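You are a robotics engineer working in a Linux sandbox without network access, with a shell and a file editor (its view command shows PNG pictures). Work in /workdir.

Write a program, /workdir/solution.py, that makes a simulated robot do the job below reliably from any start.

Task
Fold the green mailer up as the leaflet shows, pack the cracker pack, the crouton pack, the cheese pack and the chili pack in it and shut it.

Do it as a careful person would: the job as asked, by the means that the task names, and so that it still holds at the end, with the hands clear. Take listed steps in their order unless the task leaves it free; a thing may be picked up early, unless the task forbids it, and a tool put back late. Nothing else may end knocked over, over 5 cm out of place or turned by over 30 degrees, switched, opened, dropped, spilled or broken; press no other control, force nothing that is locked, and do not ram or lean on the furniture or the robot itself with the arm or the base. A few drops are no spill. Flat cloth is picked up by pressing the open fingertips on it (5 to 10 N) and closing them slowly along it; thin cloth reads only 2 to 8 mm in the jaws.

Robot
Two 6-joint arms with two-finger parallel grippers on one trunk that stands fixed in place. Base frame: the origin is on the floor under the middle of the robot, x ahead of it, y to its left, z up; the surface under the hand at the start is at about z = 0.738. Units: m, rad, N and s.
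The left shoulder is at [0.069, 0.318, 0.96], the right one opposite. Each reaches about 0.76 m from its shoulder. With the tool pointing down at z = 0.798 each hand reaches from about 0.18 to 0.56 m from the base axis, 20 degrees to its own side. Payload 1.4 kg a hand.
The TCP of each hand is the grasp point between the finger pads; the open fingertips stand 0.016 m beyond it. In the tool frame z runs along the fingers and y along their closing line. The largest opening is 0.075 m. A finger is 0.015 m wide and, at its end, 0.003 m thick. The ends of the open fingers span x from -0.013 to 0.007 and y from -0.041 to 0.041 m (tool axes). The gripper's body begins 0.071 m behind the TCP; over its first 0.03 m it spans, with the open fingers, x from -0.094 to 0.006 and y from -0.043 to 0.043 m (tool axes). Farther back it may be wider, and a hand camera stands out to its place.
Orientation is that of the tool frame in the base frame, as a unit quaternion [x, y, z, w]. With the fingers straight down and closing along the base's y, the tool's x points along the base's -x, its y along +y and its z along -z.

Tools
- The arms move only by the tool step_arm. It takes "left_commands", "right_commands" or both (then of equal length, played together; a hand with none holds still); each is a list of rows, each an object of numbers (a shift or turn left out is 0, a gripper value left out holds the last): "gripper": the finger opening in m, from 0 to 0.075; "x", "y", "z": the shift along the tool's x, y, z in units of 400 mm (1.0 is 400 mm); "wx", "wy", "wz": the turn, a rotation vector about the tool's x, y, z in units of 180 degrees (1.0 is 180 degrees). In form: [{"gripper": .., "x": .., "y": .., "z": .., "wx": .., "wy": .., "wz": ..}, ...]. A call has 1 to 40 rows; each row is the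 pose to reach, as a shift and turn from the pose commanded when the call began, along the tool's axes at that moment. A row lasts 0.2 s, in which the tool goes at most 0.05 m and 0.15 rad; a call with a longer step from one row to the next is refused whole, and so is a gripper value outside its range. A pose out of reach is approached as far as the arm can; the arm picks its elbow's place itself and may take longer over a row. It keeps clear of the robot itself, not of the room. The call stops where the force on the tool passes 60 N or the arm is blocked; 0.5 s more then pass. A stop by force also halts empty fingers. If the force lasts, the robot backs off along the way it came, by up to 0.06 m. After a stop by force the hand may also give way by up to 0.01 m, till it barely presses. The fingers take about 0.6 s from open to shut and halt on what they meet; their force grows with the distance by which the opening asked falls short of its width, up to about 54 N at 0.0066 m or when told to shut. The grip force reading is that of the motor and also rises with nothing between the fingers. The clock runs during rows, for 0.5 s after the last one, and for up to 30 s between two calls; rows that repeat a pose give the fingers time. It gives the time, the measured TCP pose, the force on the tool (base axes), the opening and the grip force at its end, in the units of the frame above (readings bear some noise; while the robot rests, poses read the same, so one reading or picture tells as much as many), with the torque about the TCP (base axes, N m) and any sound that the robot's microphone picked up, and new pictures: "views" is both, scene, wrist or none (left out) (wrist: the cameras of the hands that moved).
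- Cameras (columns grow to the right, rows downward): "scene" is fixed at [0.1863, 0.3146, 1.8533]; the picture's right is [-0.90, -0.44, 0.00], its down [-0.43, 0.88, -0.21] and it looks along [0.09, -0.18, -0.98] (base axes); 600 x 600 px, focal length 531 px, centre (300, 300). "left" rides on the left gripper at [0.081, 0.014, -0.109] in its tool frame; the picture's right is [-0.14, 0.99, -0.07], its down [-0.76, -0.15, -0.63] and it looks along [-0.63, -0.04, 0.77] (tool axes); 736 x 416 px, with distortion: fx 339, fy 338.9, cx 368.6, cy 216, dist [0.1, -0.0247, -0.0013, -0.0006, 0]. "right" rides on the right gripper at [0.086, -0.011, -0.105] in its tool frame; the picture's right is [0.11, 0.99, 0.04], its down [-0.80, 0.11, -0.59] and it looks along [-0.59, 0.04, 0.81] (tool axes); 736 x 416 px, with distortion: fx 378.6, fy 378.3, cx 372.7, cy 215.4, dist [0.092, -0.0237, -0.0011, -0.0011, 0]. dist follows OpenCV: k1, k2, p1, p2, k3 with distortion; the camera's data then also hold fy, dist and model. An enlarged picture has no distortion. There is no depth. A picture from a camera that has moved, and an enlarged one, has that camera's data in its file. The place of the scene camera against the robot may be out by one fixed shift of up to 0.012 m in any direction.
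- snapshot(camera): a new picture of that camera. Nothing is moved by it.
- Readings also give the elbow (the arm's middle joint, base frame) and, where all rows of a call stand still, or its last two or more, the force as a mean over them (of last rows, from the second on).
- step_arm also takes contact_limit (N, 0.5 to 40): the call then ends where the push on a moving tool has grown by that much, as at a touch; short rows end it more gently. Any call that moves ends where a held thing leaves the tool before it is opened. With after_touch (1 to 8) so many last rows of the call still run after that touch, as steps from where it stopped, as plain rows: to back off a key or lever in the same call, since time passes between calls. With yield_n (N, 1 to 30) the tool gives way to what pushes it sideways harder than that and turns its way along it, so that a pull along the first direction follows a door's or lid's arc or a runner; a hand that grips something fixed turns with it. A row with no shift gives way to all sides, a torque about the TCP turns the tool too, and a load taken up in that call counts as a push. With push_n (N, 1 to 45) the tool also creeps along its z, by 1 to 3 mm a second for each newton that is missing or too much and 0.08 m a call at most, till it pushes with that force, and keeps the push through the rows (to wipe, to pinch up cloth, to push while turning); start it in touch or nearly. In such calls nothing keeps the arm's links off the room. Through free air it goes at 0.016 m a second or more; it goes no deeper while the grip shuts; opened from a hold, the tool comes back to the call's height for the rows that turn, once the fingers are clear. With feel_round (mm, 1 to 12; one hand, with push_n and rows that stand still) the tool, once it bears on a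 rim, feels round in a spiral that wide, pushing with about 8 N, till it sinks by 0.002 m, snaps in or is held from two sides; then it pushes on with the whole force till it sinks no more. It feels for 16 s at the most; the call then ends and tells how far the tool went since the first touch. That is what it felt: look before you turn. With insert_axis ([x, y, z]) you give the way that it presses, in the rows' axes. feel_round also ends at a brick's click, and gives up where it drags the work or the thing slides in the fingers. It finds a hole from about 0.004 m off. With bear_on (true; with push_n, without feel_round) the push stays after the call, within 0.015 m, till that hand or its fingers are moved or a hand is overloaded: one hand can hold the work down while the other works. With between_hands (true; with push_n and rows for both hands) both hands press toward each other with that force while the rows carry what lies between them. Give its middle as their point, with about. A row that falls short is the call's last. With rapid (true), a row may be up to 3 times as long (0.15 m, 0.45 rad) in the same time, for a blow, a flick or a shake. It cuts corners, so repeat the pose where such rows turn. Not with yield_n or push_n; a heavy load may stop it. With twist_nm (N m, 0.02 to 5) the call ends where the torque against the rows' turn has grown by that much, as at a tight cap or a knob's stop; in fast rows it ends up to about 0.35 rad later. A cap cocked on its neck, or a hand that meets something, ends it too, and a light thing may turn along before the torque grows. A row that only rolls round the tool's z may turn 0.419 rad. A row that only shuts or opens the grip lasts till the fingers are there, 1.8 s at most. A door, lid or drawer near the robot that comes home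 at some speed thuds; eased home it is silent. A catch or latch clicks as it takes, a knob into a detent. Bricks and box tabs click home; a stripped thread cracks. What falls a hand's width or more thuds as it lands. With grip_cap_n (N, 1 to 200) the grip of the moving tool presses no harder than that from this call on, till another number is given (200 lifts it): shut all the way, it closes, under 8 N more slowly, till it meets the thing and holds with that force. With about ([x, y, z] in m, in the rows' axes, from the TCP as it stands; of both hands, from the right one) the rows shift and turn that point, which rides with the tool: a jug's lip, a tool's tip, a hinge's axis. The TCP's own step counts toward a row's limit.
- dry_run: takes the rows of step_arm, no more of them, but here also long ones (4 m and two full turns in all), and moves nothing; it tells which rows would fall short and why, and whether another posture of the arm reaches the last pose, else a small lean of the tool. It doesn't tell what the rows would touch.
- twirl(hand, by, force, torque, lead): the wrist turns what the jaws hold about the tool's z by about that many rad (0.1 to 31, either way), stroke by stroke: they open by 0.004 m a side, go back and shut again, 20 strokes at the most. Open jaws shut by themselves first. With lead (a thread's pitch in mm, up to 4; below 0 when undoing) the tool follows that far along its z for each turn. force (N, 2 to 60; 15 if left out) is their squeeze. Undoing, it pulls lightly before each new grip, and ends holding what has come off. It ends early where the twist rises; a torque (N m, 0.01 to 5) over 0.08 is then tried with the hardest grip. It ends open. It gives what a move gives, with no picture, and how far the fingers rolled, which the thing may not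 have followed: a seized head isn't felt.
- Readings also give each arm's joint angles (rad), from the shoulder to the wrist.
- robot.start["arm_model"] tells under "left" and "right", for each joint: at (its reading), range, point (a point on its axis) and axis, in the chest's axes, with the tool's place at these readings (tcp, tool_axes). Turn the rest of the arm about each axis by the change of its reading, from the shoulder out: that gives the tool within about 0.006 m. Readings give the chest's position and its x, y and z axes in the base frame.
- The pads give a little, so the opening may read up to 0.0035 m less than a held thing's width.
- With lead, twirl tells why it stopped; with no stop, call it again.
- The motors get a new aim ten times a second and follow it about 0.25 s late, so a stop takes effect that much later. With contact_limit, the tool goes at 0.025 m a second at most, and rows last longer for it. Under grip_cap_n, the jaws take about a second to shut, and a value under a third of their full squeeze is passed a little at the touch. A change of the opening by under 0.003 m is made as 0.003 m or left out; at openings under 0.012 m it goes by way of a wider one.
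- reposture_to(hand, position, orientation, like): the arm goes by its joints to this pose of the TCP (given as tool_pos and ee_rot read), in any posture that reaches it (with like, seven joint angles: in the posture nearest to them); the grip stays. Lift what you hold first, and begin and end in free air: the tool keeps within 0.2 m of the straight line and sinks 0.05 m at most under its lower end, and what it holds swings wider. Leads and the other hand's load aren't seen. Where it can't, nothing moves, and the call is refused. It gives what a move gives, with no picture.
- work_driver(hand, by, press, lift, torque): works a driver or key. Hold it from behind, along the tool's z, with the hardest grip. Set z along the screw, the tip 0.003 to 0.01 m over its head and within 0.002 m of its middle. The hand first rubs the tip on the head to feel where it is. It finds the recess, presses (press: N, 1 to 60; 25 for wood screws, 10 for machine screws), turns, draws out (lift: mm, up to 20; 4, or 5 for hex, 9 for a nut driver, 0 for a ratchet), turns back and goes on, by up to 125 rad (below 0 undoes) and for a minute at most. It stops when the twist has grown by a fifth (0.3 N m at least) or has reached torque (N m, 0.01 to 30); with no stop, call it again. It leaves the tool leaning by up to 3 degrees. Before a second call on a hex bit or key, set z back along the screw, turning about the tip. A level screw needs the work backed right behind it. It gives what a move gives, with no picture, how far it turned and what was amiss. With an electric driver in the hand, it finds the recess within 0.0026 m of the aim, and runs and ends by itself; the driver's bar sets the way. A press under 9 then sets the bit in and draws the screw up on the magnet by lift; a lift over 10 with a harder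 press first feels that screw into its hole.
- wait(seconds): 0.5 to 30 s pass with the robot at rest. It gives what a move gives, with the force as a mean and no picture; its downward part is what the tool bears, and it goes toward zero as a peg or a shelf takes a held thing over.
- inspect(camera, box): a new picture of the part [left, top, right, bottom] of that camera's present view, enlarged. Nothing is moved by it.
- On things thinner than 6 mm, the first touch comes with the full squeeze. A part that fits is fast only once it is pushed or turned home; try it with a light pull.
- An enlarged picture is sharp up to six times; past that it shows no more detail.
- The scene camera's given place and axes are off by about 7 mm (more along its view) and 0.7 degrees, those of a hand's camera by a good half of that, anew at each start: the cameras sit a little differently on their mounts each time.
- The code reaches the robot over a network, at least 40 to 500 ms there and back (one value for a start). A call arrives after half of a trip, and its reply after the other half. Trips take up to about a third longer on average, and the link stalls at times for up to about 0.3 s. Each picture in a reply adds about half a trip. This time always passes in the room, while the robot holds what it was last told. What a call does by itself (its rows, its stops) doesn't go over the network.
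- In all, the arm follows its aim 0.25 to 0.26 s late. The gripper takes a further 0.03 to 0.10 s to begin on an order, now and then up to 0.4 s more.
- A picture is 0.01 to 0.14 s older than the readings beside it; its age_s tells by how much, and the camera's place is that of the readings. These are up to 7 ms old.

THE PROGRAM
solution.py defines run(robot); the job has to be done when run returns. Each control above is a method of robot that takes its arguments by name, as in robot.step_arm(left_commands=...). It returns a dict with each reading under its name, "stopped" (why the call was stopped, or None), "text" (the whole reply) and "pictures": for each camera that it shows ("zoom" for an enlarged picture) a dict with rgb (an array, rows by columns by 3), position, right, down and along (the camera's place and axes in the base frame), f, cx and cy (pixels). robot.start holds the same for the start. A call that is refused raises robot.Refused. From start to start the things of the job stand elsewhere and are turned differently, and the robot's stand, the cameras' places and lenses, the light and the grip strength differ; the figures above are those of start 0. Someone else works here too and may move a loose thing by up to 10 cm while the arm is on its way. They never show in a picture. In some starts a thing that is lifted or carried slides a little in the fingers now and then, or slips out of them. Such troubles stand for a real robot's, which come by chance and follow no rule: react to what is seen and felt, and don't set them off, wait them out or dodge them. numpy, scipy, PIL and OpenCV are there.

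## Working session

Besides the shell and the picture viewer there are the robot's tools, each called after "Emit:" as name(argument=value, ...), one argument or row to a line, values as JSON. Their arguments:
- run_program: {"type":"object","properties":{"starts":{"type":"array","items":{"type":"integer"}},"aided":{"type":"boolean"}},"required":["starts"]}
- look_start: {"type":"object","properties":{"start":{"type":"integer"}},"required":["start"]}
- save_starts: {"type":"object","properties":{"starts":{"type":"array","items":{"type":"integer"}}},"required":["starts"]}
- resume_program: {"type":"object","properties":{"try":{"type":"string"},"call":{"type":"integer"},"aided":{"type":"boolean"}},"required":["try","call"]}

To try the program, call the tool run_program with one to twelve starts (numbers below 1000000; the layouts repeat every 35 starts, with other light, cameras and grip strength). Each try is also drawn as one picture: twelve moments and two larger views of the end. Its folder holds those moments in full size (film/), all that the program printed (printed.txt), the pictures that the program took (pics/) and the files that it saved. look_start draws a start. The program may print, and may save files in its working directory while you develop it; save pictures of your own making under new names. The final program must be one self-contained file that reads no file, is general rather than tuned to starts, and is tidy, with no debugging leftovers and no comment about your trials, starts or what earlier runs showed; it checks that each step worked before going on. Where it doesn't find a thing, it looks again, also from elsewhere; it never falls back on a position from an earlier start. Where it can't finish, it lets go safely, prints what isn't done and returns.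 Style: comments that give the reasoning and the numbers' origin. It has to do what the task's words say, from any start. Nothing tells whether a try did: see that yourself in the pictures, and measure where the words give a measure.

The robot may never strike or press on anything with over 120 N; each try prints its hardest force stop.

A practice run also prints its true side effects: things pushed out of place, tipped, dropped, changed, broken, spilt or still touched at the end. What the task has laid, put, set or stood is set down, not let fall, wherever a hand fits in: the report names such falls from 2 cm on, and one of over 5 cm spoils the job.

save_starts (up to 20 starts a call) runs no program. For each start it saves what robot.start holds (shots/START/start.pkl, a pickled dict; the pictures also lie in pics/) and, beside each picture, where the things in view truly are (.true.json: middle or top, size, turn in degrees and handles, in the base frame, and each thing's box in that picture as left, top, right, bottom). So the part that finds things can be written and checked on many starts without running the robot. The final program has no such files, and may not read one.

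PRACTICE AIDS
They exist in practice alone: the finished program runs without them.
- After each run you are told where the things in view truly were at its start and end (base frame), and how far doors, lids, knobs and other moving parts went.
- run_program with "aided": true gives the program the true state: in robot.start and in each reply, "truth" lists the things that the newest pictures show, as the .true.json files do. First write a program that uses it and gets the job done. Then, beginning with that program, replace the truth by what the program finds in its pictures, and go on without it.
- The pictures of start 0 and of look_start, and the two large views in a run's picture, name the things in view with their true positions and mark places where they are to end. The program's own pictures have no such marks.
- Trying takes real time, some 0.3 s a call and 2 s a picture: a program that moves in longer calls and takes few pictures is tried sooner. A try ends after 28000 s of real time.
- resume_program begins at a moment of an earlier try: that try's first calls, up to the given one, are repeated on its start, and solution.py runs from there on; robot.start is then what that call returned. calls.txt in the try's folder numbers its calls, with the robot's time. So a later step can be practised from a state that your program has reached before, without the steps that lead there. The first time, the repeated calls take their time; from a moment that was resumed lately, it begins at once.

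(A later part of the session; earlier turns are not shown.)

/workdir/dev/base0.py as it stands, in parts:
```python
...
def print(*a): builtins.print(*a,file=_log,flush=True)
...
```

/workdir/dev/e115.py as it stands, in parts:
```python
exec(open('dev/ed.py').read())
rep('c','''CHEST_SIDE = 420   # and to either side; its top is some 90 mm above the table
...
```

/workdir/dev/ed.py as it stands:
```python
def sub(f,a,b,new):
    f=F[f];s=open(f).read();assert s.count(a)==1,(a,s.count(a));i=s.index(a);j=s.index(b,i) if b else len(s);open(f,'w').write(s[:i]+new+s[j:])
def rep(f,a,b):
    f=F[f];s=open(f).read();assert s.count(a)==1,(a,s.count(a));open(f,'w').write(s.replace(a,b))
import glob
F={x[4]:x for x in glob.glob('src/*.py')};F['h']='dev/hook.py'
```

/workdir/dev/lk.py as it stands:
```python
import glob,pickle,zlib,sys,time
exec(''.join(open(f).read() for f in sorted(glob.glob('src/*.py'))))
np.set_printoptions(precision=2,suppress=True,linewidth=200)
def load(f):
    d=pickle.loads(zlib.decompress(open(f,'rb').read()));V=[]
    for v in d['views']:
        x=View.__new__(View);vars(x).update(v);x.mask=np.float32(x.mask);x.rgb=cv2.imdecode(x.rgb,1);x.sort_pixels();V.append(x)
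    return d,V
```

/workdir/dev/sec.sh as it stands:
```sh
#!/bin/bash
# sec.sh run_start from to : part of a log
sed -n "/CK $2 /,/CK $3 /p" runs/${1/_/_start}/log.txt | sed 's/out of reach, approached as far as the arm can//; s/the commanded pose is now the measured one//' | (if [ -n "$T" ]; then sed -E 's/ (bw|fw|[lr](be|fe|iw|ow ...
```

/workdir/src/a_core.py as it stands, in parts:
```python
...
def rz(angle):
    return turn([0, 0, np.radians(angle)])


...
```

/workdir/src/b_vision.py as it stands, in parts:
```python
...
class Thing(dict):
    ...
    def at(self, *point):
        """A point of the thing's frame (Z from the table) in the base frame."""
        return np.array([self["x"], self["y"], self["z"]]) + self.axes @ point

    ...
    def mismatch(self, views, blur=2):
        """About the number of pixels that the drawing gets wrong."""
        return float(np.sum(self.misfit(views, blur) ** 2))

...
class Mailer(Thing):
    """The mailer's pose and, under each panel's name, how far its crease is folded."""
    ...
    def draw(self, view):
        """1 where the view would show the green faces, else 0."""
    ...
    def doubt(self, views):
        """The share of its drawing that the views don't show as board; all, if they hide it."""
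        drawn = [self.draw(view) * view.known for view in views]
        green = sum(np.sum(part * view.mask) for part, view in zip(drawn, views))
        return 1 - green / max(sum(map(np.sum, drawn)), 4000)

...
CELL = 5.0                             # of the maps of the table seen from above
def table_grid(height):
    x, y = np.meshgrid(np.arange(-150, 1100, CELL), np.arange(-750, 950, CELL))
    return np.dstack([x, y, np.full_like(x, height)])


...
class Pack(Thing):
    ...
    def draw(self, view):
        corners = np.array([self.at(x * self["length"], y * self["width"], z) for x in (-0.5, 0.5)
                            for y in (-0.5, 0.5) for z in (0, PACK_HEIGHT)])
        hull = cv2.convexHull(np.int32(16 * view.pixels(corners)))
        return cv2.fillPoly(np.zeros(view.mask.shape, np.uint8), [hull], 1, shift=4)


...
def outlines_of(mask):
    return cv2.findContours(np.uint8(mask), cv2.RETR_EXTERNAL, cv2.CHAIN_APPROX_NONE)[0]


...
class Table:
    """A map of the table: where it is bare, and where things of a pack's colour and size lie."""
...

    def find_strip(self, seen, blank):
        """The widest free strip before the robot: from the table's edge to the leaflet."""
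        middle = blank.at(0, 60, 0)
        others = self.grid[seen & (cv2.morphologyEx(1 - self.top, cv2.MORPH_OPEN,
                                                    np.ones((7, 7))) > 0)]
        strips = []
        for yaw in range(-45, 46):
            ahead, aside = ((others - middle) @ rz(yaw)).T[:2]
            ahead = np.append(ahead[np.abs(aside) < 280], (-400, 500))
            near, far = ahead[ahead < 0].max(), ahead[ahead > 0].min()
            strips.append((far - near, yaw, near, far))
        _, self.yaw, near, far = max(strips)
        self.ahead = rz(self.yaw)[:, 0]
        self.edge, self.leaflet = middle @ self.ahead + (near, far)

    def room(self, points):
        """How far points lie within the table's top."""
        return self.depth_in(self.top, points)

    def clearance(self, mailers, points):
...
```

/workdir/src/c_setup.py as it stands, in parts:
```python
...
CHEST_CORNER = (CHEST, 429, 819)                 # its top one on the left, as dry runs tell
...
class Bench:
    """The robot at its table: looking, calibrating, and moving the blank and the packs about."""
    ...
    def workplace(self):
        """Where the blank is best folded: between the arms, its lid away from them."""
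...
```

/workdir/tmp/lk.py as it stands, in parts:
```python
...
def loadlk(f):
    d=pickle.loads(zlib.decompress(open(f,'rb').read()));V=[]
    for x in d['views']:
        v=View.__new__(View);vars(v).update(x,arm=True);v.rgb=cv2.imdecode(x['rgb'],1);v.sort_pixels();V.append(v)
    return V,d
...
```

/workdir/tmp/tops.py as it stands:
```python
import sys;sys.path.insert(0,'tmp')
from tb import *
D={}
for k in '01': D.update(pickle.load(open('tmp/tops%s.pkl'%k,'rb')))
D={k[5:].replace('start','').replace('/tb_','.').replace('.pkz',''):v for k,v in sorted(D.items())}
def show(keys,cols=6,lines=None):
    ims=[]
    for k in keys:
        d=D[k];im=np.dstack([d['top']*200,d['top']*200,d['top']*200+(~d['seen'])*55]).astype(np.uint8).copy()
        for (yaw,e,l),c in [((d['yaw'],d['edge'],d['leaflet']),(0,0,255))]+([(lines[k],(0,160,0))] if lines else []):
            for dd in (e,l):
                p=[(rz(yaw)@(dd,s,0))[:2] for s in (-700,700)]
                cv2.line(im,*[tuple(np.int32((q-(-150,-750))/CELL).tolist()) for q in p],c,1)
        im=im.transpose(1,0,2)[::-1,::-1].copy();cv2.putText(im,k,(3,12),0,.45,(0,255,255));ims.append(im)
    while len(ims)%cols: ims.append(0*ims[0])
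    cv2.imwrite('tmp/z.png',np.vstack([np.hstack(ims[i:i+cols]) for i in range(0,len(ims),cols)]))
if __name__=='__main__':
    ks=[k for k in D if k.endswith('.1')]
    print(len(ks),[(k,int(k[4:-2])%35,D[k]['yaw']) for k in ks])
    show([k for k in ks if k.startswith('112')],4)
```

```bash
cd /workdir && python3 - <<'E'
exec(open('dev/ed.py').read())
sub('b','    def find_strip(self, seen, blank):','    def room(self, points):','''    def find_strip(self, seen, blank):
        """The free strip before the robot: from the table's edge to the leaflet."""
        def profile(yaw):
            """How many cells of the top's rim lie about each mm ahead, that way."""
            return np.convolve(np.histogram(rim @ rz(yaw)[:, 0], 1000, (-500, 500))[0], np.hanning(15), "same")

        middle = blank.at(0, 60, 0)
        off = cv2.morphologyEx(1 - self.top, cv2.MORPH_OPEN, np.ones((7, 7)))
        # The robot's chest may stand over the table; what it hides tells nothing.
        seen = seen & (np.abs(self.grid) > np.add(CHEST_CORNER, 50)).any(-1) & (self.grid[..., 0] > 0)
        others, rim = (self.grid[seen & (cells > 0)] - middle
                       for cells in (off, off - cv2.erode(off, np.ones((3, 3)))))
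        self.yaw = max(np.arange(-45, 45, 0.5), key=lambda yaw: np.sum(profile(yaw) ** 2))
        self.ahead = rz(self.yaw)[:, 0]
        ahead, aside, _ = (others @ rz(self.yaw)).T
        ahead = np.append(ahead[np.abs(aside) < 280], (profile(self.yaw)[:500].argmax() - 500 + CELL, 500))
        self.edge, self.leaflet = middle @ self.ahead + (ahead[ahead < 0].max(), ahead[ahead > 0].min())

''')
E
sed -n '/def find_strip/,/def clearance/p' src/b_vision.py | tail -12
cat > tmp/t71.py <<'E'
from tops import *
L={}
def goal(t,b):
    B=Bench.__new__(Bench);B.table=t;B.mailer=b;g=B.workplace();return '(%d,%d,%d)'%(g['x'],g['y'],g['yaw'])
for k,d in sorted(D.items(),key=lambda kv:int(kv[0][4:-2])%35):
    if not k.endswith('.1'): continue
    t=Table.__new__(Table);b=Mailer(d['blank']);t.grid=table_grid(b['z']);t.top=d['top'];t.find_strip(d['seen'],b);L[k]=(t.yaw,t.edge,t.leaflet)
    o=copy(t);o.yaw,o.edge,o.leaflet=d['yaw'],d['edge'],d['leaflet'];o.ahead=rz(o.yaw)[:,0]
    a,c=goal(o,b),goal(t,b)
    if a!=c: print('%2d %-9s old %3d %3d %3d %s new %5.1f %3d %3d (%3d) %s'%(int(k[4:-2])%35,k,d['yaw'],d['edge'],d['leaflet'],a,*L[k],t.leaflet-t.edge,c))
show(['100_110.1','108_145.1','112_92.1','112_96.1','108_148.1','110_63.1','105_142.1','105_121.1'],4,L)
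E
OMP_NUM_THREADS=1 python3 tmp/t71.py
```

```text
                       for cells in (off, off - cv2.erode(off, np.ones((3, 3)))))
        self.yaw = max(np.arange(-45, 45, 0.5), key=lambda yaw: np.sum(profile(yaw) ** 2))
        self.ahead = rz(self.yaw)[:, 0]
        ahead, aside, _ = (others @ rz(self.yaw)).T
        ahead = np.append(ahead[np.abs(aside) < 280], (profile(self.yaw)[:500].argmax() - 500 + CELL, 500))
        self.edge, self.leaflet = middle @ self.ahead + (ahead[ahead < 0].max(), ahead[ahead > 0].min())

    def room(self, points):
        """How far points lie within the table's top."""
        return self.depth_in(self.top, points)

    def clearance(self, mailers, points):
 0 108_140.1 old   2 169 669 (345,0,-90) new   2.5 165 672 (507) (350,0,-90)
 5 100_110.1 old -23 223 677 (385,0,-90) new -31.5 168 668 (500) (395,0,-90)
 5 105_110.1 old -23 232 682 (390,0,-90) new -32.0 172 671 (498) (395,0,-90)
 8 105_113.1 old  -4 207 700 (375,0,-90) new  -3.5 211 702 (491) (380,0,-90)
 8 108_148.1 old  -4 207 703 (380,0,-90) new  -4.5 200 701 (500) (375,0,-90)
12 100_117.1 old  -4 277 780 (400,0,-90) new  -3.5 279 780 (501) (405,0,-90)
13 108_153.1 old   0 305 805 (430,0,-90) new  -0.5 303 801 (498) (425,0,-90)
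18 100_123.1 old   5 159 653 (340,0,-90) new   4.5 160 651 (490) (340,0,-85)
22 110_22.1  old  13 207 642 (340,-20,-95) new  15.0 148 648 (499) (340,0,-90)
22 110_57.1  old  13 222 642 (345,0,-105) new  15.0 146 648 (501) (340,0,-90)
22 112_57.1  old  12 217 638 (340,0,-105) new  15.0 146 647 (501) (340,0,-90)
22 112_92.1  old   5 182 605 (335,0,-125) new  15.0 144 649 (504) (340,0,-90)
24 112_94.1  old   8 212 691 (365,0,-90) new   9.5 203 697 (493) (375,0,-90)
26 112_96.1  old   0 180 625 (315,0,-90) new   7.0 162 663 (501) (340,0,-90)
27 112_97.1  old -11 267 737 (395,0,-90) new -10.5 268 738 (469) (400,0,-90)
28 110_63.1  old   2 172 670 (345,0,-90) new   0.0 146 675 (528) (355,0,-90)
```

View /workdir/tmp/z.png

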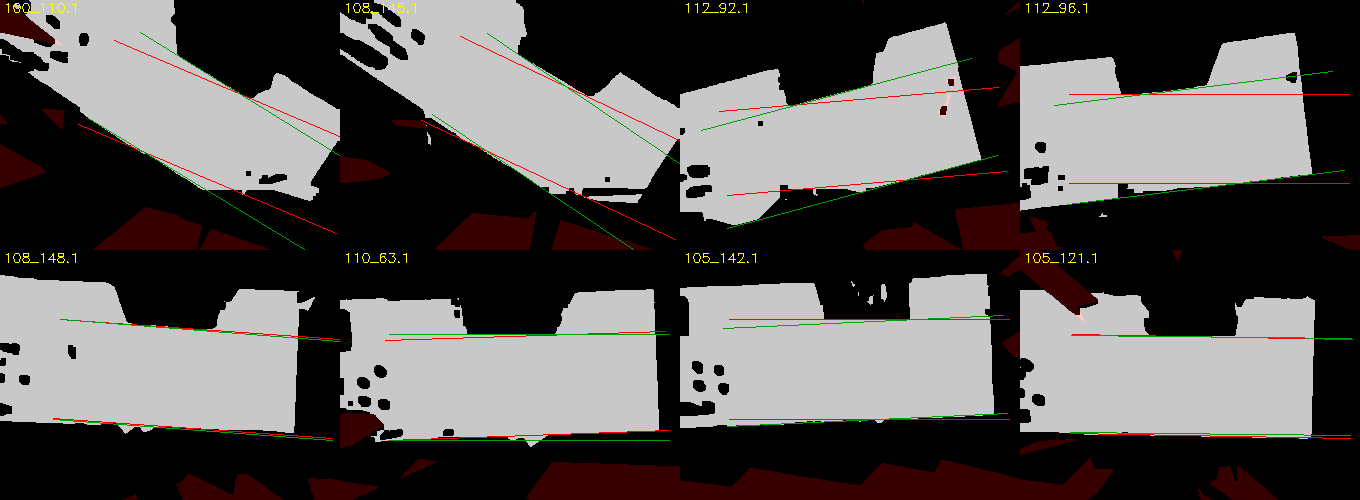

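```bash
cd /workdir && python3 - <<'E'
exec(open('dev/ed.py').read())
rep('b','''            return np.convolve(np.histogram(rim @ rz(yaw)[:, 0], 1000, (-500, 500))[0], np.hanning(15), "same")
''','''            counts, _ = np.histogram(rim @ rz(yaw)[:, 0], 2000, (-1000, 1000))
            return np.convolve(counts, np.hanning(15), "same")
''')
rep('b','''        self.yaw = max(np.arange(-45, 45, 0.5), key=lambda yaw: np.sum(profile(yaw) ** 2))
''','''        self.yaw = max(np.arange(-45, 45, 0.5),
                       key=lambda yaw: np.sum(profile(yaw) ** 2 + profile(yaw + 90) ** 2))
''')
rep('b','''        ahead = np.append(ahead[np.abs(aside) < 280], (profile(self.yaw)[:500].argmax() - 500 + CELL, 500))
''','''        edge = profile(self.yaw)[500:1000].argmax() - 500 + CELL
        ahead = np.append(ahead[np.abs(aside) < 280], (edge, 500))
''')
E
sed -i 's/    if a!=c: print/    if a!=c or abs(t.yaw-d["yaw"])>1.5 or abs(t.leaflet-t.edge-500)>15: print/' tmp/t71.py; OMP_NUM_THREADS=1 python3 tmp/t71.py
```

```text
 0 108_140.1 old   2 169 669 (345,0,-90) new   2.5 165 672 (507) (350,0,-90)
 1 100_106.1 old  14 229 710 (395,0,-90) new  15.5 226 710 (484) (395,0,-90)
 1 105_141.1 old  11 238 719 (395,0,-90) new  12.0 235 718 (482) (395,0,-90)
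 2 105_142.1 old   0 250 750 (395,0,-90) new   2.5 250 740 (490) (395,0,-90)
 5 100_110.1 old -23 223 677 (385,0,-90) new -34.0 157 650 (493) (395,0,-90)
 5 105_110.1 old -23 232 682 (390,0,-90) new -32.0 172 671 (498) (395,0,-90)
 5 108_145.1 old -25 219 684 (395,0,-90) new -34.0 162 654 (491) (395,0,-90)
 8 105_113.1 old  -4 207 700 (375,0,-90) new  -2.5 217 704 (486) (380,0,-90)
12 100_117.1 old  -4 277 780 (400,0,-90) new  -3.5 279 780 (501) (405,0,-90)
13 108_153.1 old   0 305 805 (430,0,-90) new  -0.5 303 801 (498) (425,0,-90)
14 105_119.1 old  10 195 667 (345,0,-90) new  14.5 175 662 (486) (345,0,-90)
18 100_123.1 old   5 159 653 (340,0,-90) new   4.0 155 649 (493) (335,0,-90)
22 110_22.1  old  13 207 642 (340,-20,-95) new  15.0 148 648 (499) (340,0,-90)
22 110_57.1  old  13 222 642 (345,0,-105) new  15.0 146 648 (501) (340,0,-90)
22 112_57.1  old  12 217 638 (340,0,-105) new  15.0 146 647 (501) (340,0,-90)
22 112_92.1  old   5 182 605 (335,0,-125) new  15.0 144 649 (504) (340,0,-90)
24 112_94.1  old   8 212 691 (365,0,-90) new   9.5 203 697 (493) (375,0,-90)
26 112_96.1  old   0 180 625 (315,0,-90) new   7.0 162 663 (501) (340,0,-90)
27 110_62.1  old -11 267 738 (395,0,-90) new -10.5 268 738 (470) (395,0,-90)
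27 112_97.1  old -11 267 737 (395,0,-90) new -10.5 268 738 (469) (400,0,-90)
```

```bash
cd /workdir && cat src/d_fold.py
```

```text
# ---------------------------------------------------------------- folding

# Postures of the hand that holds: its lean, how far that is toward the lid, and its roll.
LOW, LEANING, HIGH, STEEP, OUTWARD = (50, 0, 0), (40, 0, 0), (29, 0, 0), (20, 0, 90), (37, 0, 90)
BOARD_GRIP = 50


class Crease:
    """The circle about a crease, in the mailer's frame: out along the flat panel, then up."""

    def __init__(self, centre, out, length, up=UP):
        self.centre, self.out, self.up = np.array(centre, float), np.array(out, float), up
        self.length = length

    def along(self, angle):
        return cos(angle) * self.out + sin(angle) * self.up

    def at(self, angle, radius, behind=0.0):
        return self.centre + radius * self.along(angle) - behind * self.along(angle + 90)

    def angle_of(self, point):
        way = point - self.centre
        return (heading((way @ self.out, way @ self.up)) + 90) % 360 - 90

    def push(self, angle, radius, rest=0.0):
        """The force that folds it this far from where it rests. A new crease is a spring for 13
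        degrees, a folded one for more; past that it yields at 1.2 N mm per mm of its length."""
        share = np.clip((angle - rest) / (13 + 0.8 * rest), 0, 1)
        return 1.2 * self.length / radius * share * self.along(angle + 90)


def front_crease(x):
    return Crease((x, -64, 1.5), (0, -1, 0), 200)


class Folder(Bench):
    """Folds the tray. Card springs back by nearly half, so what has to stand by itself is
    folded well past its place; and the light blank is held down for every fold."""

    def look(self, sides=(LEFT, RIGHT), target=None, also=(), earlier=(), **ranges):
        """Measures where the mailer stands and the named creases, each within its range."""
        self.withdraw(target, sides)
        return self.measure([*earlier, *map(self.rig.view, sides)], also, **ranges)

    def measure(self, views, also=(), **ranges):
        ranges = {name.replace("_", " "): span for name, span in ranges.items()}
        angles = [dict(zip(ranges, values)) for values in product(
            *(np.arange(low, high + 1, 3.0 * len(ranges)) for low, high in ranges.values()))]

        def fit(mailer):
            mailer = mailer.scanned(views, angles, 4).fitted(views, STANCE + tuple(ranges) + also, (8, 4))
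            return mailer.scanned(views, angles, 2).fitted(views, STANCE + tuple(ranges) + also, (4, 2))

        fits = [fit(self.mailer)]
        # A true fit leaves a doubt of up to about 0.1. With more, the mailer may have been moved.
        if fits[0].doubt(views) > 0.13:
            stances = [{name: self.mailer[name] + d for name, d in zip(STANCE, by)}
                       for by in product(range(-120, 121, 30), range(-120, 121, 30), range(-40, 41, 20))]
            fits.append(fit(self.mailer.scanned(views, stances, 12).fitted(views, STANCE, (12, 8))))
        self.mailer = min(fits, key=lambda mailer: mailer.mismatch(views))
        return views

    def square(self, x):
        """The stance square before the robot at this distance, or as near as the table allows."""
        ahead, aside, _ = self.table.ahead
        return dict(x=max(x, 68 + (self.table.edge + 100 * abs(aside)) / ahead), y=0, yaw=-90)

    def hold_down(self, side, point, posture, press=20, tilt=0):
        """Presses the board down at this point, the hand leaning out of the other's way."""
        lean, toward, roll = side * np.array(posture)
        axes = rx(tilt) @ rz(toward) @ ry(lean) @ downward(roll - toward - 90)
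        for _ in range(4):
            aim = self.mailer.aim((*point, BOARD), axes, pace=10)
            self.come_down(side, *[replace(aim, force=-f * UP) for f in (0, 3, press)], height=110)
            self.look([-side])
            if np.linalg.norm(self.mailer.at(*point, BOARD) - aim.tip) < 20:
                return
            self.let_go(side)
            self.look()
        raise Trouble("the mailer won't stay under the hand that holds it")

    def pinch(self, side):
        """Shuts the fingers where they are; tells whether there is board between them."""
        arm = self.arms[side]
        self.rig.go(side, *[replace(arm.aim, grip=0)] * 2, grip_cap_n=BOARD_GRIP)
        return 0.8 < arm.width < 8

    def let_go(self, side):
        arm = self.arms[side]
        if 0.8 < arm.width < 20:
            eased = Aim(*arm.place())
            self.rig.go(side, eased, replace(eased, grip=25))
        if arm.aim.tip[2] < self.mailer["z"] + 150:
            self.lift_off(side, 110 * UP)
        self.withdraw(sides=[side])

    def braced(self, side, *aims, **options):
        """Leads a hand through its aims while the other, which holds the mailer, pushes back:
        the mailer slides under less than a third of the force that presses it down."""
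        hold = self.arms[-side].aim
        backing = [replace(hold, force=hold.force * UP - aim.force * (0.7, 0.7, 0)) for aim in aims]
        return self.rig.move({side: aims, -side: backing}, **options)

    def grip(self, side, aim_at, lead=0, **ranges):
        """Grips a raised panel at aim_at(), coming the last lead mm along the fingers. After a
        miss, it measures the mailer anew."""
        for _ in range(3):
            ready = replace(aim_at(), grip=36 + lead / 4, pace=10)
            before = ready.shifted(-lead * ready.axes[:, 2])
            self.come_down(side, before, ready, height=65 - lead / 2)
            if self.pinch(side):
                return
            self.rig.go(side, ready, before)
            self.let_go(side)
            self.look([side], **ranges)
        raise Trouble("the mailer won't be gripped")

    def prise(self, side, crease, radius, rest, axes):
        """Lifts a panel that lies (nearly) flat, so that it keeps a gap to get under.

        No finger fits under it. The jaws open, and the outer finger's pad, which grips twice as
        well as its back, pushes on the edge toward the crease and takes it up by friction."""
        def aim(angle, push=6.0, down=0.0, back=0):
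            force = bool(push) * crease.push(angle, radius, rest) - push * crease.along(angle)
            return self.mailer.aim(crease.at(angle, radius + back) - pad - depth * UP, axes,
                                   force - down * UP, grip=74, pace=6)

        axes = turn(np.radians(5) * np.cross(UP, crease.out)) @ axes   # the other finger clears
        pad = 37 * axes[:, 1] * np.sign(axes[:, 1] @ crease.out)
        depth = crease.at(rest, radius)[2]
        self.come_down(side, *[aim(rest, 0, 2.5, 7)] * 3, height=45)
        self.braced(side, *[aim(rest, down=down) for down in (2.5, 1, 1)],
                    *map(aim, np.arange(rest + 4, 50, 4)), aim(50), aim(50, 0))
        self.lift_off(side, self.mailer.axes @ (35 * crease.out + 30 * UP))

    def tip_up(self, side, crease, angle):
        """Starts a crease that is too stiff to be prised. The other hand holds the panel down,
        and this one, which grips the mailer, tips all the rest up about the crease."""
        def aim(tilt, share=0):
            spin = turn(np.radians(tilt) * self.mailer.axes @ np.cross(crease.out, UP))
            return replace(level, tip=pivot + spin @ (level.tip - pivot), axes=spin @ level.axes,
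                           force=self.mailer.axes @ crease.push(tilt, lever) * share)

        level, pivot = self.arms[side].aim, self.mailer.at(*crease.centre)
        lever = (self.mailer.local(level.tip) - crease.centre) @ crease.out
        while angle > 35 and self.arms[side].margin(aim(angle, 1)) < 0:
            angle -= 2
        rest = 0.6 * (angle - 12)
        self.rig.go(side, *[aim(tilt, 1) for tilt in np.linspace(0, angle, 8)], *[aim(angle, 1)] * 4,
                    aim((angle + rest) / 2, 0.5), aim(rest + 3))
        self.lift_off(-side, self.mailer.axes @ (70 * -side, 0, 70))
        self.rig.go(side, *map(aim, np.linspace(rest, 0, 4)))
        for hand in (-side, side):
            self.let_go(hand)

    def fold_over(self, side, crease, radius, axes, opening, rest, goal):
        """Pushes a panel that stands off the table over to the goal: with the side of the shut
        fingers or, if they have an opening, with the outer one's pad."""
        def aim(a, point, force, pace):
            grip = opening * np.interp(a, (45, 95), (1, 0.4))
            tipped = rx(np.interp(a, (25, 55), (-tilt, 0)))
            return self.mailer.aim(point - (grip / 2 or -3) * tipped @ crease.out, tipped @ axes, force,
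                                   grip=grip, pace=pace)

        def under(a, back=0):
            """The fingertip hangs past the edge, and pushes against it while it could slip."""
            against = np.interp(a, (35, 65), (2 + crease.length / radius, 0)) * (rest < 45)
            force = crease.push(a, radius, rest) - against * crease.along(a)
            return aim(a, crease.at(a, radius) + (1 + back) * crease.out + depth * axes[:, 2],
                       force * (not back), 10)

        def over(a, gain=1.0):
            return aim(a, crease.at(a, lever, 1.5), gain * crease.push(a, lever, rest), 8)

        # Where the edge lies under 60 mm from the robot's chest, the hand tilts away from that.
        tilt = np.clip((CHEST + 60 - self.mailer.at(*crease.at(rest, radius))[0]) / 1.5, 0, 9)
        lever = radius - 16
        depth = min(crease.at(rest, radius)[2] - opening * sin(tilt), 16)
        before = under(rest, 9 + 0.2 * rest - tilt / 2)
        if not self.come_down(side, before, before, *map(under, np.arange(rest, 85, 10)),
                              *[over(a, 0.8) for a in np.linspace(95, goal, 6)], height=45):
            return
        # The arm is a soft spring, so the force is trimmed till the fingertip is where it belongs.
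        gain = 0.8
        for _ in range(3):
            reached = crease.angle_of(self.mailer.local(self.arms[side].place()[0]))
            lag = np.radians(crease.angle_of(self.mailer.local(over(goal).tip)) - reached) * lever
            gain = np.clip(gain + 0.3 * lag / np.linalg.norm(crease.push(goal, lever)), 0, 3)
            self.rig.go(side, *[over(goal, gain)] * 5)
        self.rig.go(side, *[over(a, gain * share) for a, share in ((goal - 20, 0.6), (100, 0.2))],
                    under(70, 12), under(70, 20).shifted(35 * UP, pace=30))

    def stand_up(self, name, side, hold, fold, wanted, goals, also=(), target=None):
        """Holds the blank by hold() and folds a panel by fold(rest, goal), till it stands at the
        wanted angle by itself. If the farthest goal leaves it short, later steps draw it upright."""
        goal, held = goals[0], None
        for _ in range(10):
            if not held:
                hold()
                held = copy(self.mailer)
            rest = self.mailer[name]
            if rest > 58:
                goal = min(goal + 1.6 * (wanted + 3 - rest), goals[1])
            self.look([side], target, also, fold(rest, goal) or (), **{name: (0, 110)})
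            if self.mailer[name] >= (wanted if goal < goals[1] else 58):
                self.let_go(-side)
                return
            if self.mailer.off(held) > 25:      # it has slid under the hand
                self.let_go(-side)
                self.look(also=also)
                held = None
        raise Trouble(f"the {name} won't stay folded")

    def back_ear(self, side):
        def fold(rest, goal):
            # From 11 degrees on, its edge stands high enough for a fingertip to pass under.
            if rest > 11:
                self.fold_over(side, crease, 59.5, ry(15 * side) @ axes, 0, rest, goal)
            else:
                self.prise(side, crease, 59.5, max(rest, 0), axes)
            # Only a camera inside the crease's line sees the upright ear against the table.
            inside = self.mailer.at(80 * side, 190 - self.mailer["x"], 0)[1]
            self.rig.go(side, *[self.outlook(side, target, inside)] * 2)
            return [self.rig.view(side)]

        crease = Crease((100 * side, 86, 1.5), (side, 0, 0), 59)
        # On a far table the hands reach only if they lean toward the robot.
        tilt = np.interp(self.mailer["x"], (380, 500), (0, 31))
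        axes, target = rx(tilt) @ downward(-90), self.mailer.at(*crease.at(100, 60))
        # The second time, the holding hand has to keep clear of the ear that stands already.
        point, posture = ((0, 86), LEANING) if side == LEFT else ((-55, 86), STEEP)
        hold = partial(self.hold_down, -side, point, posture, tilt=tilt)
        self.stand_up(SIDE_NAME[side] + " back ear", side, hold, fold, 80, (155, 168), target=target)
        self.draw_blank()

    def ear_aim(self, side, angle, lean, press=0, corner=False, **more):
        """The grip on a back ear with the back wall at this angle, leaning toward the robot.

        Its middle is 56 mm from the crease and 52 degrees ahead of the wall. At the upright
        wall, only a grip on the ear's upper corner leaves the front ear room to come down."""
        radius, ahead = (66, 35) if corner else (56, 52)
        crease = Crease((100 * side, 64, 1.5), (0, 1, 0), 200)
        axes = rx(lean) @ downward(-90)
        tip = crease.at(angle + ahead, radius) + axes @ (4, 0, 12)
        return self.mailer.aim(tip, axes, -press * UP, pace=7, **more)

    def ear_lean(self, angle):
        """The least lean at which both hands reach, and keep their sloping side off the lid."""
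        for lean in np.arange(np.clip(angle - 52, -15, 29), 30, 3):
            if all(arm.margin(self.ear_aim(side, angle, lean, corner=angle > 25).shifted(up * UP)) > 0.1
                   for side, arm in self.arms.items() for up in (0, 110)):
                break
        return lean

    def wall_handle(self):
        angle = self.mailer["front wall"]
        return self.mailer.aim(front_crease(-35).at(angle, 41), rx(90 - angle) @ ry(-32) @ downward(180),
                               pace=8)

    def draw_to(self, stance, tolerance, handle, also=()):
        """Draws the mailer to a stance by the grip handle(), if it is more than that far off."""
        for _ in range(3):
            if self.mailer.off(self.mailer.but(stance)) < tolerance:
                return
            self.come_down(LEFT, replace(handle(), grip=36), height=55)
            if self.pinch(LEFT):
                lifted = replace(handle(), force=2 * UP)
                self.mailer = self.mailer.but(stance)
                self.rig.go(LEFT, lifted, replace(handle(), force=2 * UP), handle())
            self.let_go(LEFT)
            self.look(also=also)

    def draw_blank(self):
        """A standing ear is a handle for the way that pushes have left, or that the blank has slid."""
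        stance = {name: self.goal[name] for name in STANCE}
        if self.mailer.off(self.goal) > 30:
            route = [self.mailer, self.mailer.but(stance)]
            if self.clear_way(route, route):
                self.look()
            lean = min(self.ear_lean(0) + 12, 29)       # which reaches 70 mm farther
            self.draw_to(stance, 30, partial(self.ear_aim, LEFT, 0, lean))

    def square_up(self, tolerance, x=WORK_X, also=("lid",)):
        self.draw_to(self.square(x), tolerance, self.wall_handle, also)

    def grip_wall(self, side, out, lean, press):
        """Holds the front wall upright: pushed outward even lightly, it would lose some fold."""
        def aim(angle=None, down=0):
            angle = angle or self.mailer["front wall"]
            axes = rx(90 - angle) @ ry(lean * side) @ downward(90 * side - 90)
            return self.mailer.aim(front_crease(out * side).at(angle, 37), axes, -down * UP, pace=10)

        self.grip(side, aim, 25, front_wall=(30, 110))
        self.rig.go(side, aim(88), aim(88, press))

    def start_crease(self, name, side, crease, hold, take, angle):
        """Tips the mailer up by the hand on this side till the panel stays raised. It keeps 0.6
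        of what it is folded past 12 degrees; half of it will do, less 3 for the soft arm."""
        for more in (0, 4, 7):
            self.hold_down(-side, *hold)
            take()
            self.tip_up(side, crease, angle + more)
            self.look(**{name: (0, 50)})
            if self.mailer[name] > (angle - 12) / 2 - 4:
                return
        raise Trouble(f"the {name} won't come off the table")

    def front_wall(self):
        def hold():
            self.draw_blank()
            self.hold_down(RIGHT, (8, 5), HIGH, 24)

        self.start_crease("front wall", LEFT, Crease((0, -64, 1.5), (0, 1, 0), 200), ((25, -80), OUTWARD),
                          partial(self.grip, LEFT, lambda: self.ear_aim(LEFT, 0, self.ear_lean(0))), 54)
        # With the jaws open, the hand stays 40 mm farther from the robot's chest.
        fold = partial(self.fold_over, LEFT, front_crease(-40), 62.4, ry(-25) @ downward(180), 74)
        # Past 137 degrees its ears would meet the flat side walls.
        self.stand_up("front wall", LEFT, hold, fold, 75, (135, 137))

    def front_ear(self, side):
        """Sweeps the ear round against the standing wall, which the other hand grips."""
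        def hold():
            self.grip_wall(-side, 25, 32, 10)
            self.mailer["front wall"] = 88
            self.look([side], also=("front wall",))

        def sweep(rest, goal):
            def aim(angle, share=1.0):
                return self.mailer.aim(crease.at(angle, 42, 5), axes,
                                       share * crease.push(angle, 42, rest), pace=9)

            stands, wall = self.mailer["front wall"], front_crease(100 * side)
            crease = Crease(wall.at(stands, 20), (side, 0, 0), 59, wall.along(stands + 90))
            # Leaning outward by 43 degrees sets the fingers' sloping edge upright.
            axes = rx(90 - stands) @ ry(43 * side) @ downward(90 * side - 90)
            self.come_down(side, *map(aim, np.linspace(rest - 24, goal, 15)), height=75)
            self.rig.go(side, *[aim(goal)] * 10)
            self.rig.go(side, *[aim(a, (a - 80) / 100) for a in np.linspace(goal, 60, 6)],
                        aim(50).shifted(75 * UP, force=0 * UP, pace=30))

        self.stand_up(SIDE_NAME[side] + " front ear", side, hold, sweep, 80, (152, 180), ("front wall",))
        self.look(also=("front wall",))

    def lift_side(self, side):
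        self.square_up(35, min(self.mailer["x"], WORK_X), ("front wall",))   # never toward the leaflet
        self.start_crease(SIDE_NAME[side] + " outer wall", -side,
                          Crease((103.2 * side, 0, 1.5), (-side, 0, 0), 130), ((130 * side, 20), LOW, 18),
                          partial(self.grip_wall, -side, 50, 40, 0), 45)

    def back_wall(self):
        """Both hands turn the back wall up by its ears, and the right one stays to hold it: with
        its ears in, this wall can't be folded past upright. False if an ear escaped them."""
        def both(*rows, **options):
            self.rig.move({side: [aim(side, *row) for row in rows] for side in self.arms}, **options)

        angle = start = min(self.mailer["back wall"], 80)
        while angle < 83:
            # A stroke turns the hands to a lean of 38 degrees, midway between front ears and lid.
            lean, aim = self.ear_lean(angle), partial(self.ear_aim, corner=angle > 25)
            for side, arm in self.arms.items():
                ready = aim(side, angle, lean, grip=30)
                if angle == start:
                    self.come_down(side, ready, height=45)
                else:
                    loose = replace(arm.aim, force=0 * UP)
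                    self.rig.go(side, loose, replace(loose, grip=30), ready, ready)
                if not self.pinch(side):
                    return False
                self.rig.go(side, aim(side, angle, lean, 4))
            # Once the lid is off the table, they lift the mailer to its place. Pressed, it would jam.
            if angle > 30 and self.mailer.off(self.mailer.but(self.square(WORK_X))) > 5:
                both(*[(angle, lean, -3)] * 2)
                self.mailer.update(self.square(WORK_X))
                both(*[(angle, lean, -3)] * 4)
            turns = np.linspace(0, min(38 - lean, 88 - angle), 6)
            both(*[(angle + a, lean + a, 4) for a in turns])
            angle, lean = angle + turns[-1], lean + turns[-1]
        # In a light grip the ears can turn, so they come down on the floor and don't tip it.
        for press, cap in ((7, 12), (5, BOARD_GRIP)):
            both(*[(91, lean + 93 - angle, press)] * 4, grip_cap_n=cap)
        pinned = self.pin_ears()
        self.let_go(LEFT)
        self.look([LEFT], back_wall=(40, 95), front_wall=(70, 95))
        return pinned

    def ease_back(self, side, crease, gauge, start):
        """Turns a hand about the crease till the angle gauge(tip, axes) is 4 degrees less than at
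        the joint readings start. Friction swallows small moves, so it goes by the readings."""
        arm, pivot = self.arms[side], self.mailer.at(*crease.centre)
        for _ in range(12):
            lack = wrap(gauge(*arm.place(start)) - 4 - gauge(*arm.place()))
            if abs(lack) < 0.8:
                break
            spin = turn(np.radians(np.clip(lack, -2, 2)) * self.mailer.axes @ np.cross(crease.out, UP))
            self.rig.go(side, *[replace(arm.aim, tip=pivot + spin @ (arm.aim.tip - pivot),
                                        axes=arm.aim.axes if arm.aim.grip else spin @ arm.aim.axes)] * 2)

    def pin_ears(self):
        """The right hand holds both walls: its rail bears the front ear down, and its fingertips
        grip the back one. A side wall closes only between walls at 85 to 90 degrees, so each is
        turned till its ears stand on the floor, at 92, and eased back from there."""
        def aim(angle, press):
            # The rail's edge lies on the ear 22 mm from the wall: 64 mm from the wall's crease
            # and 20 degrees ahead of it.
            axes = rx(54) @ downward(-90)
            return self.mailer.aim(front.at(angle + 20, 64) - axes @ RAIL, axes,
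                                   -press * front.along(min(angle, 90) + 10), grip=30, pace=5, at=RAIL)

        def by_rail(tip, axes):
            return front.angle_of(self.mailer.local(tip + axes @ RAIL))

        def by_grip(_, axes):
            return back.angle_of(back.centre + axes[:, 2] @ self.mailer.axes)

        front, back = front_crease(99), Crease((-100, 64, 1.5), (0, 1, 0), 200)
        arm, stands, upright = self.arms[RIGHT], self.mailer["front wall"], self.arms[LEFT].read
        loose = replace(arm.aim, force=0 * UP)
        self.rig.go(RIGHT, loose, replace(loose, grip=30), aim(stands, 0).shifted(8 * UP),
                    aim(stands, 7), aim(stands, 7), aim(97, 7), aim(97, 7))
        self.ease_back(RIGHT, front, by_rail, arm.read)
        self.ease_back(LEFT, back, by_grip, upright)
        return self.pinch(RIGHT)

    def roll_side(self, side):
        """Raises the outer wall, rolls the inner one over the ears and squeezes its tabs home.

        The shut hand comes under the flap tilted, and opens as it lifts, so that its upper finger
        folds the inner wall over. Then it turns upright about the lower finger, which backs the
        outer wall, and slides down."""
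        def aim(out, up, tilt, grip, inward, down, **more):
            axes = ry(tilt * side) @ rx(47) @ downward(-90)      # leaning clear of the lid
            tip = np.array([side * (103.2 + out), 25, up]) + side * grip / 2 * axes[:, 1]
            return self.mailer.aim(tip, axes, (-side * inward, 0, -down), grip=grip, pace=7, **more)

        def bear(opening, press):
            return aim(opening / 2 - 3.4 if opening < 10 else 2, 12, 0, opening, 0, press, at=RAIL)

        path = [aim(*row) for row in (
            (160, 12, 50, 0, 0, 0), (112, 12, 50, 0, 0.5, 0), (90, 55, 50, 0, 1, -0.8),
            (65, 62, 50, 36, 1.5, -0.5), (45, 50, 50, 60, 2, 0), (2, 48, 50, 60, 2.5, 1.5),
            (2, 48, 35, 50, 2.5, 2.5), (2, 46, 20, 45, 2, 3.5), (2, 35, 10, 42, 1.5, 3.5),
            (2, 20, 0, 42, 1.5, 2))]
        arm, clicks = self.arms[side], self.rig.clicks
        self.come_down(side, path[0], height=80)
        self.braced(side, *path, *[bear(42, 22)] * 3, bear(36, 15))
        for press in (25, 30, 35):
            # The tabs scrape the floor and have to lift the inner wall by 2 mm, which the pads'
            # friction hinders. Each squeeze gains some; the double wall reads 9 mm at last.
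            for _ in range(10):
                self.braced(side, *[bear(min(arm.width + 8, 30), 8)] * 3, *[bear(0, 8)] * 3,
                            *[bear(0, 3)] * 3, grip_cap_n=200)
                if arm.width < 10.5:
                    break
            self.braced(side, *[bear(0, press)] * 4, *[bear(20, press)] * 3, grip_cap_n=4)
            if self.rig.clicks > clicks:
                self.rig.go(side, bear(0, 10), bear(0, 10), grip_cap_n=BOARD_GRIP)
                self.mailer.update({f"{SIDE_NAME[side]} {part}": 90 for part in (
                    "outer wall", "wall top", "inner wall", "front ear", "back ear")})
                return True
        self.braced(side, *path[::-1])
        self.lift_off(side, 90 * UP)
        return False

    def loose_walls(self, *sides):
        return tuple(f"{SIDE_NAME[side]} {part}" for side in sides
                     for part in ("outer wall", "wall top", "inner wall"))

    def left_wall(self):
        """Sets the back wall up and locks it with the left wall, on which the left hand stays."""
        for least in (82, 82, 81, 79):      # the cameras tell the walls' angles within 3 degrees
            self.look(also=self.loose_walls(LEFT, RIGHT) + ("front wall",), back_wall=(0, 75))
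            if (self.back_wall() and min(self.mailer["front wall"], self.mailer["back wall"]) > least
                    and self.roll_side(LEFT)):
                self.mailer.update({"front wall": 88, "back wall": 88})
                self.let_go(RIGHT)
                return
            for side in self.arms:
                self.let_go(side)
        raise Trouble("the left wall's tabs won't click home")

    def right_wall(self):
        for _ in range(3):
            self.look([RIGHT], also=self.loose_walls(RIGHT)[1:] + ("lid",), right_outer_wall=(0, 60))
            if self.roll_side(RIGHT):
                for side in self.arms:
                    self.let_go(side)
                self.look(also=("lid",))
                return
        raise Trouble("the right wall's tabs won't click home")

    def fold_tray(self):
        """The leaflet's steps 2 to 5. Unlike there, the back wall comes after the ears: the flat
        blank offers no grip, so its back ears serve as the handles for raising both long walls."""
        self.back_ear(LEFT)
        self.back_ear(RIGHT)
        self.front_wall()
        self.front_ear(LEFT)
        self.front_ear(RIGHT)
        self.lift_side(LEFT)
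        self.lift_side(RIGHT)
        self.left_wall()
        self.right_wall()
```

```bash
cd /workdir && cat tmp/lk.py; ls runs/112_start64 | tr '\n' ' ' | cut -c1-1500; echo; T=1 V='jaws|set_down|^REAL' W=150 bash dev/sec.sh 112_64 beR end | grep -i -E 'look|meas|fit' | tail -24
```

```text
import glob,json,sys,pickle,zlib,os
SRC=os.environ.get('SRC','src')
exec(''.join(open(f).read() for f in sorted(glob.glob(SRC+'/*.py'))))
np.set_printoptions(precision=2,suppress=True,linewidth=200)
def loadlk(f):
    d=pickle.loads(zlib.decompress(open(f,'rb').read()));V=[]
    for x in d['views']:
        v=View.__new__(View);vars(v).update(x,arm=True);v.rgb=cv2.imdecode(x['rgb'],1);v.sort_pixels();V.append(v)
    return V,d
def redo(V,d):
    j=Folder.__new__(Folder);j.mailer=Mailer(d['prior']);j.measure(V,*d['also'],**d['k']);return j.mailer
if __name__=='__main__':
    for n in(756,765):
        V,d=loadlk('runs/100_start110/lk_%d.pkz'%n);m=Mailer(d['post']).but(dict(x=463,y=-4,yaw=-89.5))
        for v in V: print(n,[(a,int(m.but(dict(lid=a)).mismatch([v]))) for a in range(25,62,4)])
        print(redo(V,d)['lid'])
    v=V[0];x=v.rgb[...,::-1].copy();x[(v.known>0)&(v.mask>.5)]=(0,255,0);x[(v.known>0)&(v.mask<=.5)]=(0,0,255);cv2.imwrite('tmp/z.png',x)
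    print(v.rgb[200:260:12,370:420:12].reshape(-1,3).tolist())
calls.txt ck_beL.pkl ck_beR.pkl ck_laid.pkl ck_survey.pkl film film.png lk_292.pkz lk_302.pkz lk_312.pkz lk_325.pkz lk_334.pkz lk_345.pkz lk_357.pkz lk_366.pkz lk_382.pkz lk_390.pkz lk_395.pkz lk_401.pkz lk_406.pkz lk_412.pkz lk_417.pkz lk_423.pkz lk_428.pkz log.txt map.png ov_292_look.jpg ov_302_look.jpg ov_312_look.jpg ov_325_look.jpg ov_334_look.jpg ov_345_look.jpg ov_357_look.jpg ov_366_look.jpg ov_382_look.jpg ov_390_look.jpg ov_395_look.jpg ov_401_look.jpg ov_406_look.jpg ov_412_look.jpg ov_417_look.jpg ov_423_look.jpg ov_428_look.jpg pics printed.txt solution.py tb_1.pkz 

LOOK 0.2s #366 t=828 est(460.8 6.1 -92.8) d(2.2 -5.1 3.6 3.8) tilt0 
LOOK 0.5s #382 t=865 est(456.0 4.6 -92.3) d(-0.0 0.4 3.6 -0.7) tilt0 
LOOK 0.2s #390 t=880 est(450.5 44.4 -91.0) d(5.5 -39.4 3.6 -2.0) tilt0 
LOOK 0.3s #395 t=890 est(455.4 4.6 -92.2) d(0.6 0.4 3.6 -0.8) tilt0 
LOOK 0.2s #401 t=904 est(450.1 44.3 -91.8) d(5.9 -39.3 3.6 -1.2) tilt0 
LOOK 0.3s #406 t=914 est(455.3 4.0 -92.2) d(0.7 0.0 3.6 -0.8) tilt0 
LOOK 0.2s #412 t=927 est(451.5 41.6 -91.2) d(4.5 -37.6 3.6 -1.8) tilt0 
LOOK 0.3s #417 t=937 est(455.2 3.4 -92.1) d(0.8 0.6 3.6 -0.9) tilt0 
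LOOK 0.2s #423 t=950 est(450.5 36.0 -91.3) d(5.5 -32.0 3.6 -1.7) tilt0 
LOOK 0.2s #428 t=960 est(454.8 2.6 -92.1) d(0.2 0.4 3.6 0.1) tilt0 
```

```bash
cd /workdir && cat > tmp/t72.py <<'E'
from lk import *
V,d=loadlk('runs/112_start64/lk_390.pkz');v=V[0]
x=v.rgb[...,::-1].copy();x[(v.known>0)&(v.mask>.5)]=(0,255,0);x[(v.known>0)&(v.mask<=.5)]=(0,0,255)
y=v.rgb[...,::-1].copy()
for m,c in ((d['prior'],(255,255,0)),(d['post'],(255,0,255))):
    m=Mailer(m);cv2.drawContours(y,outlines_of(m.draw(v)),-1,c,1);print(m.mismatch(V),m.doubt(V))
cv2.imwrite('tmp/z.jpg',np.hstack([y,x]))
E
OMP_NUM_THREADS=1 python3 tmp/t72.py
```

```text
5994.75048828125 0.05974178241381223
5725.96923828125 0.037767585350578226
```

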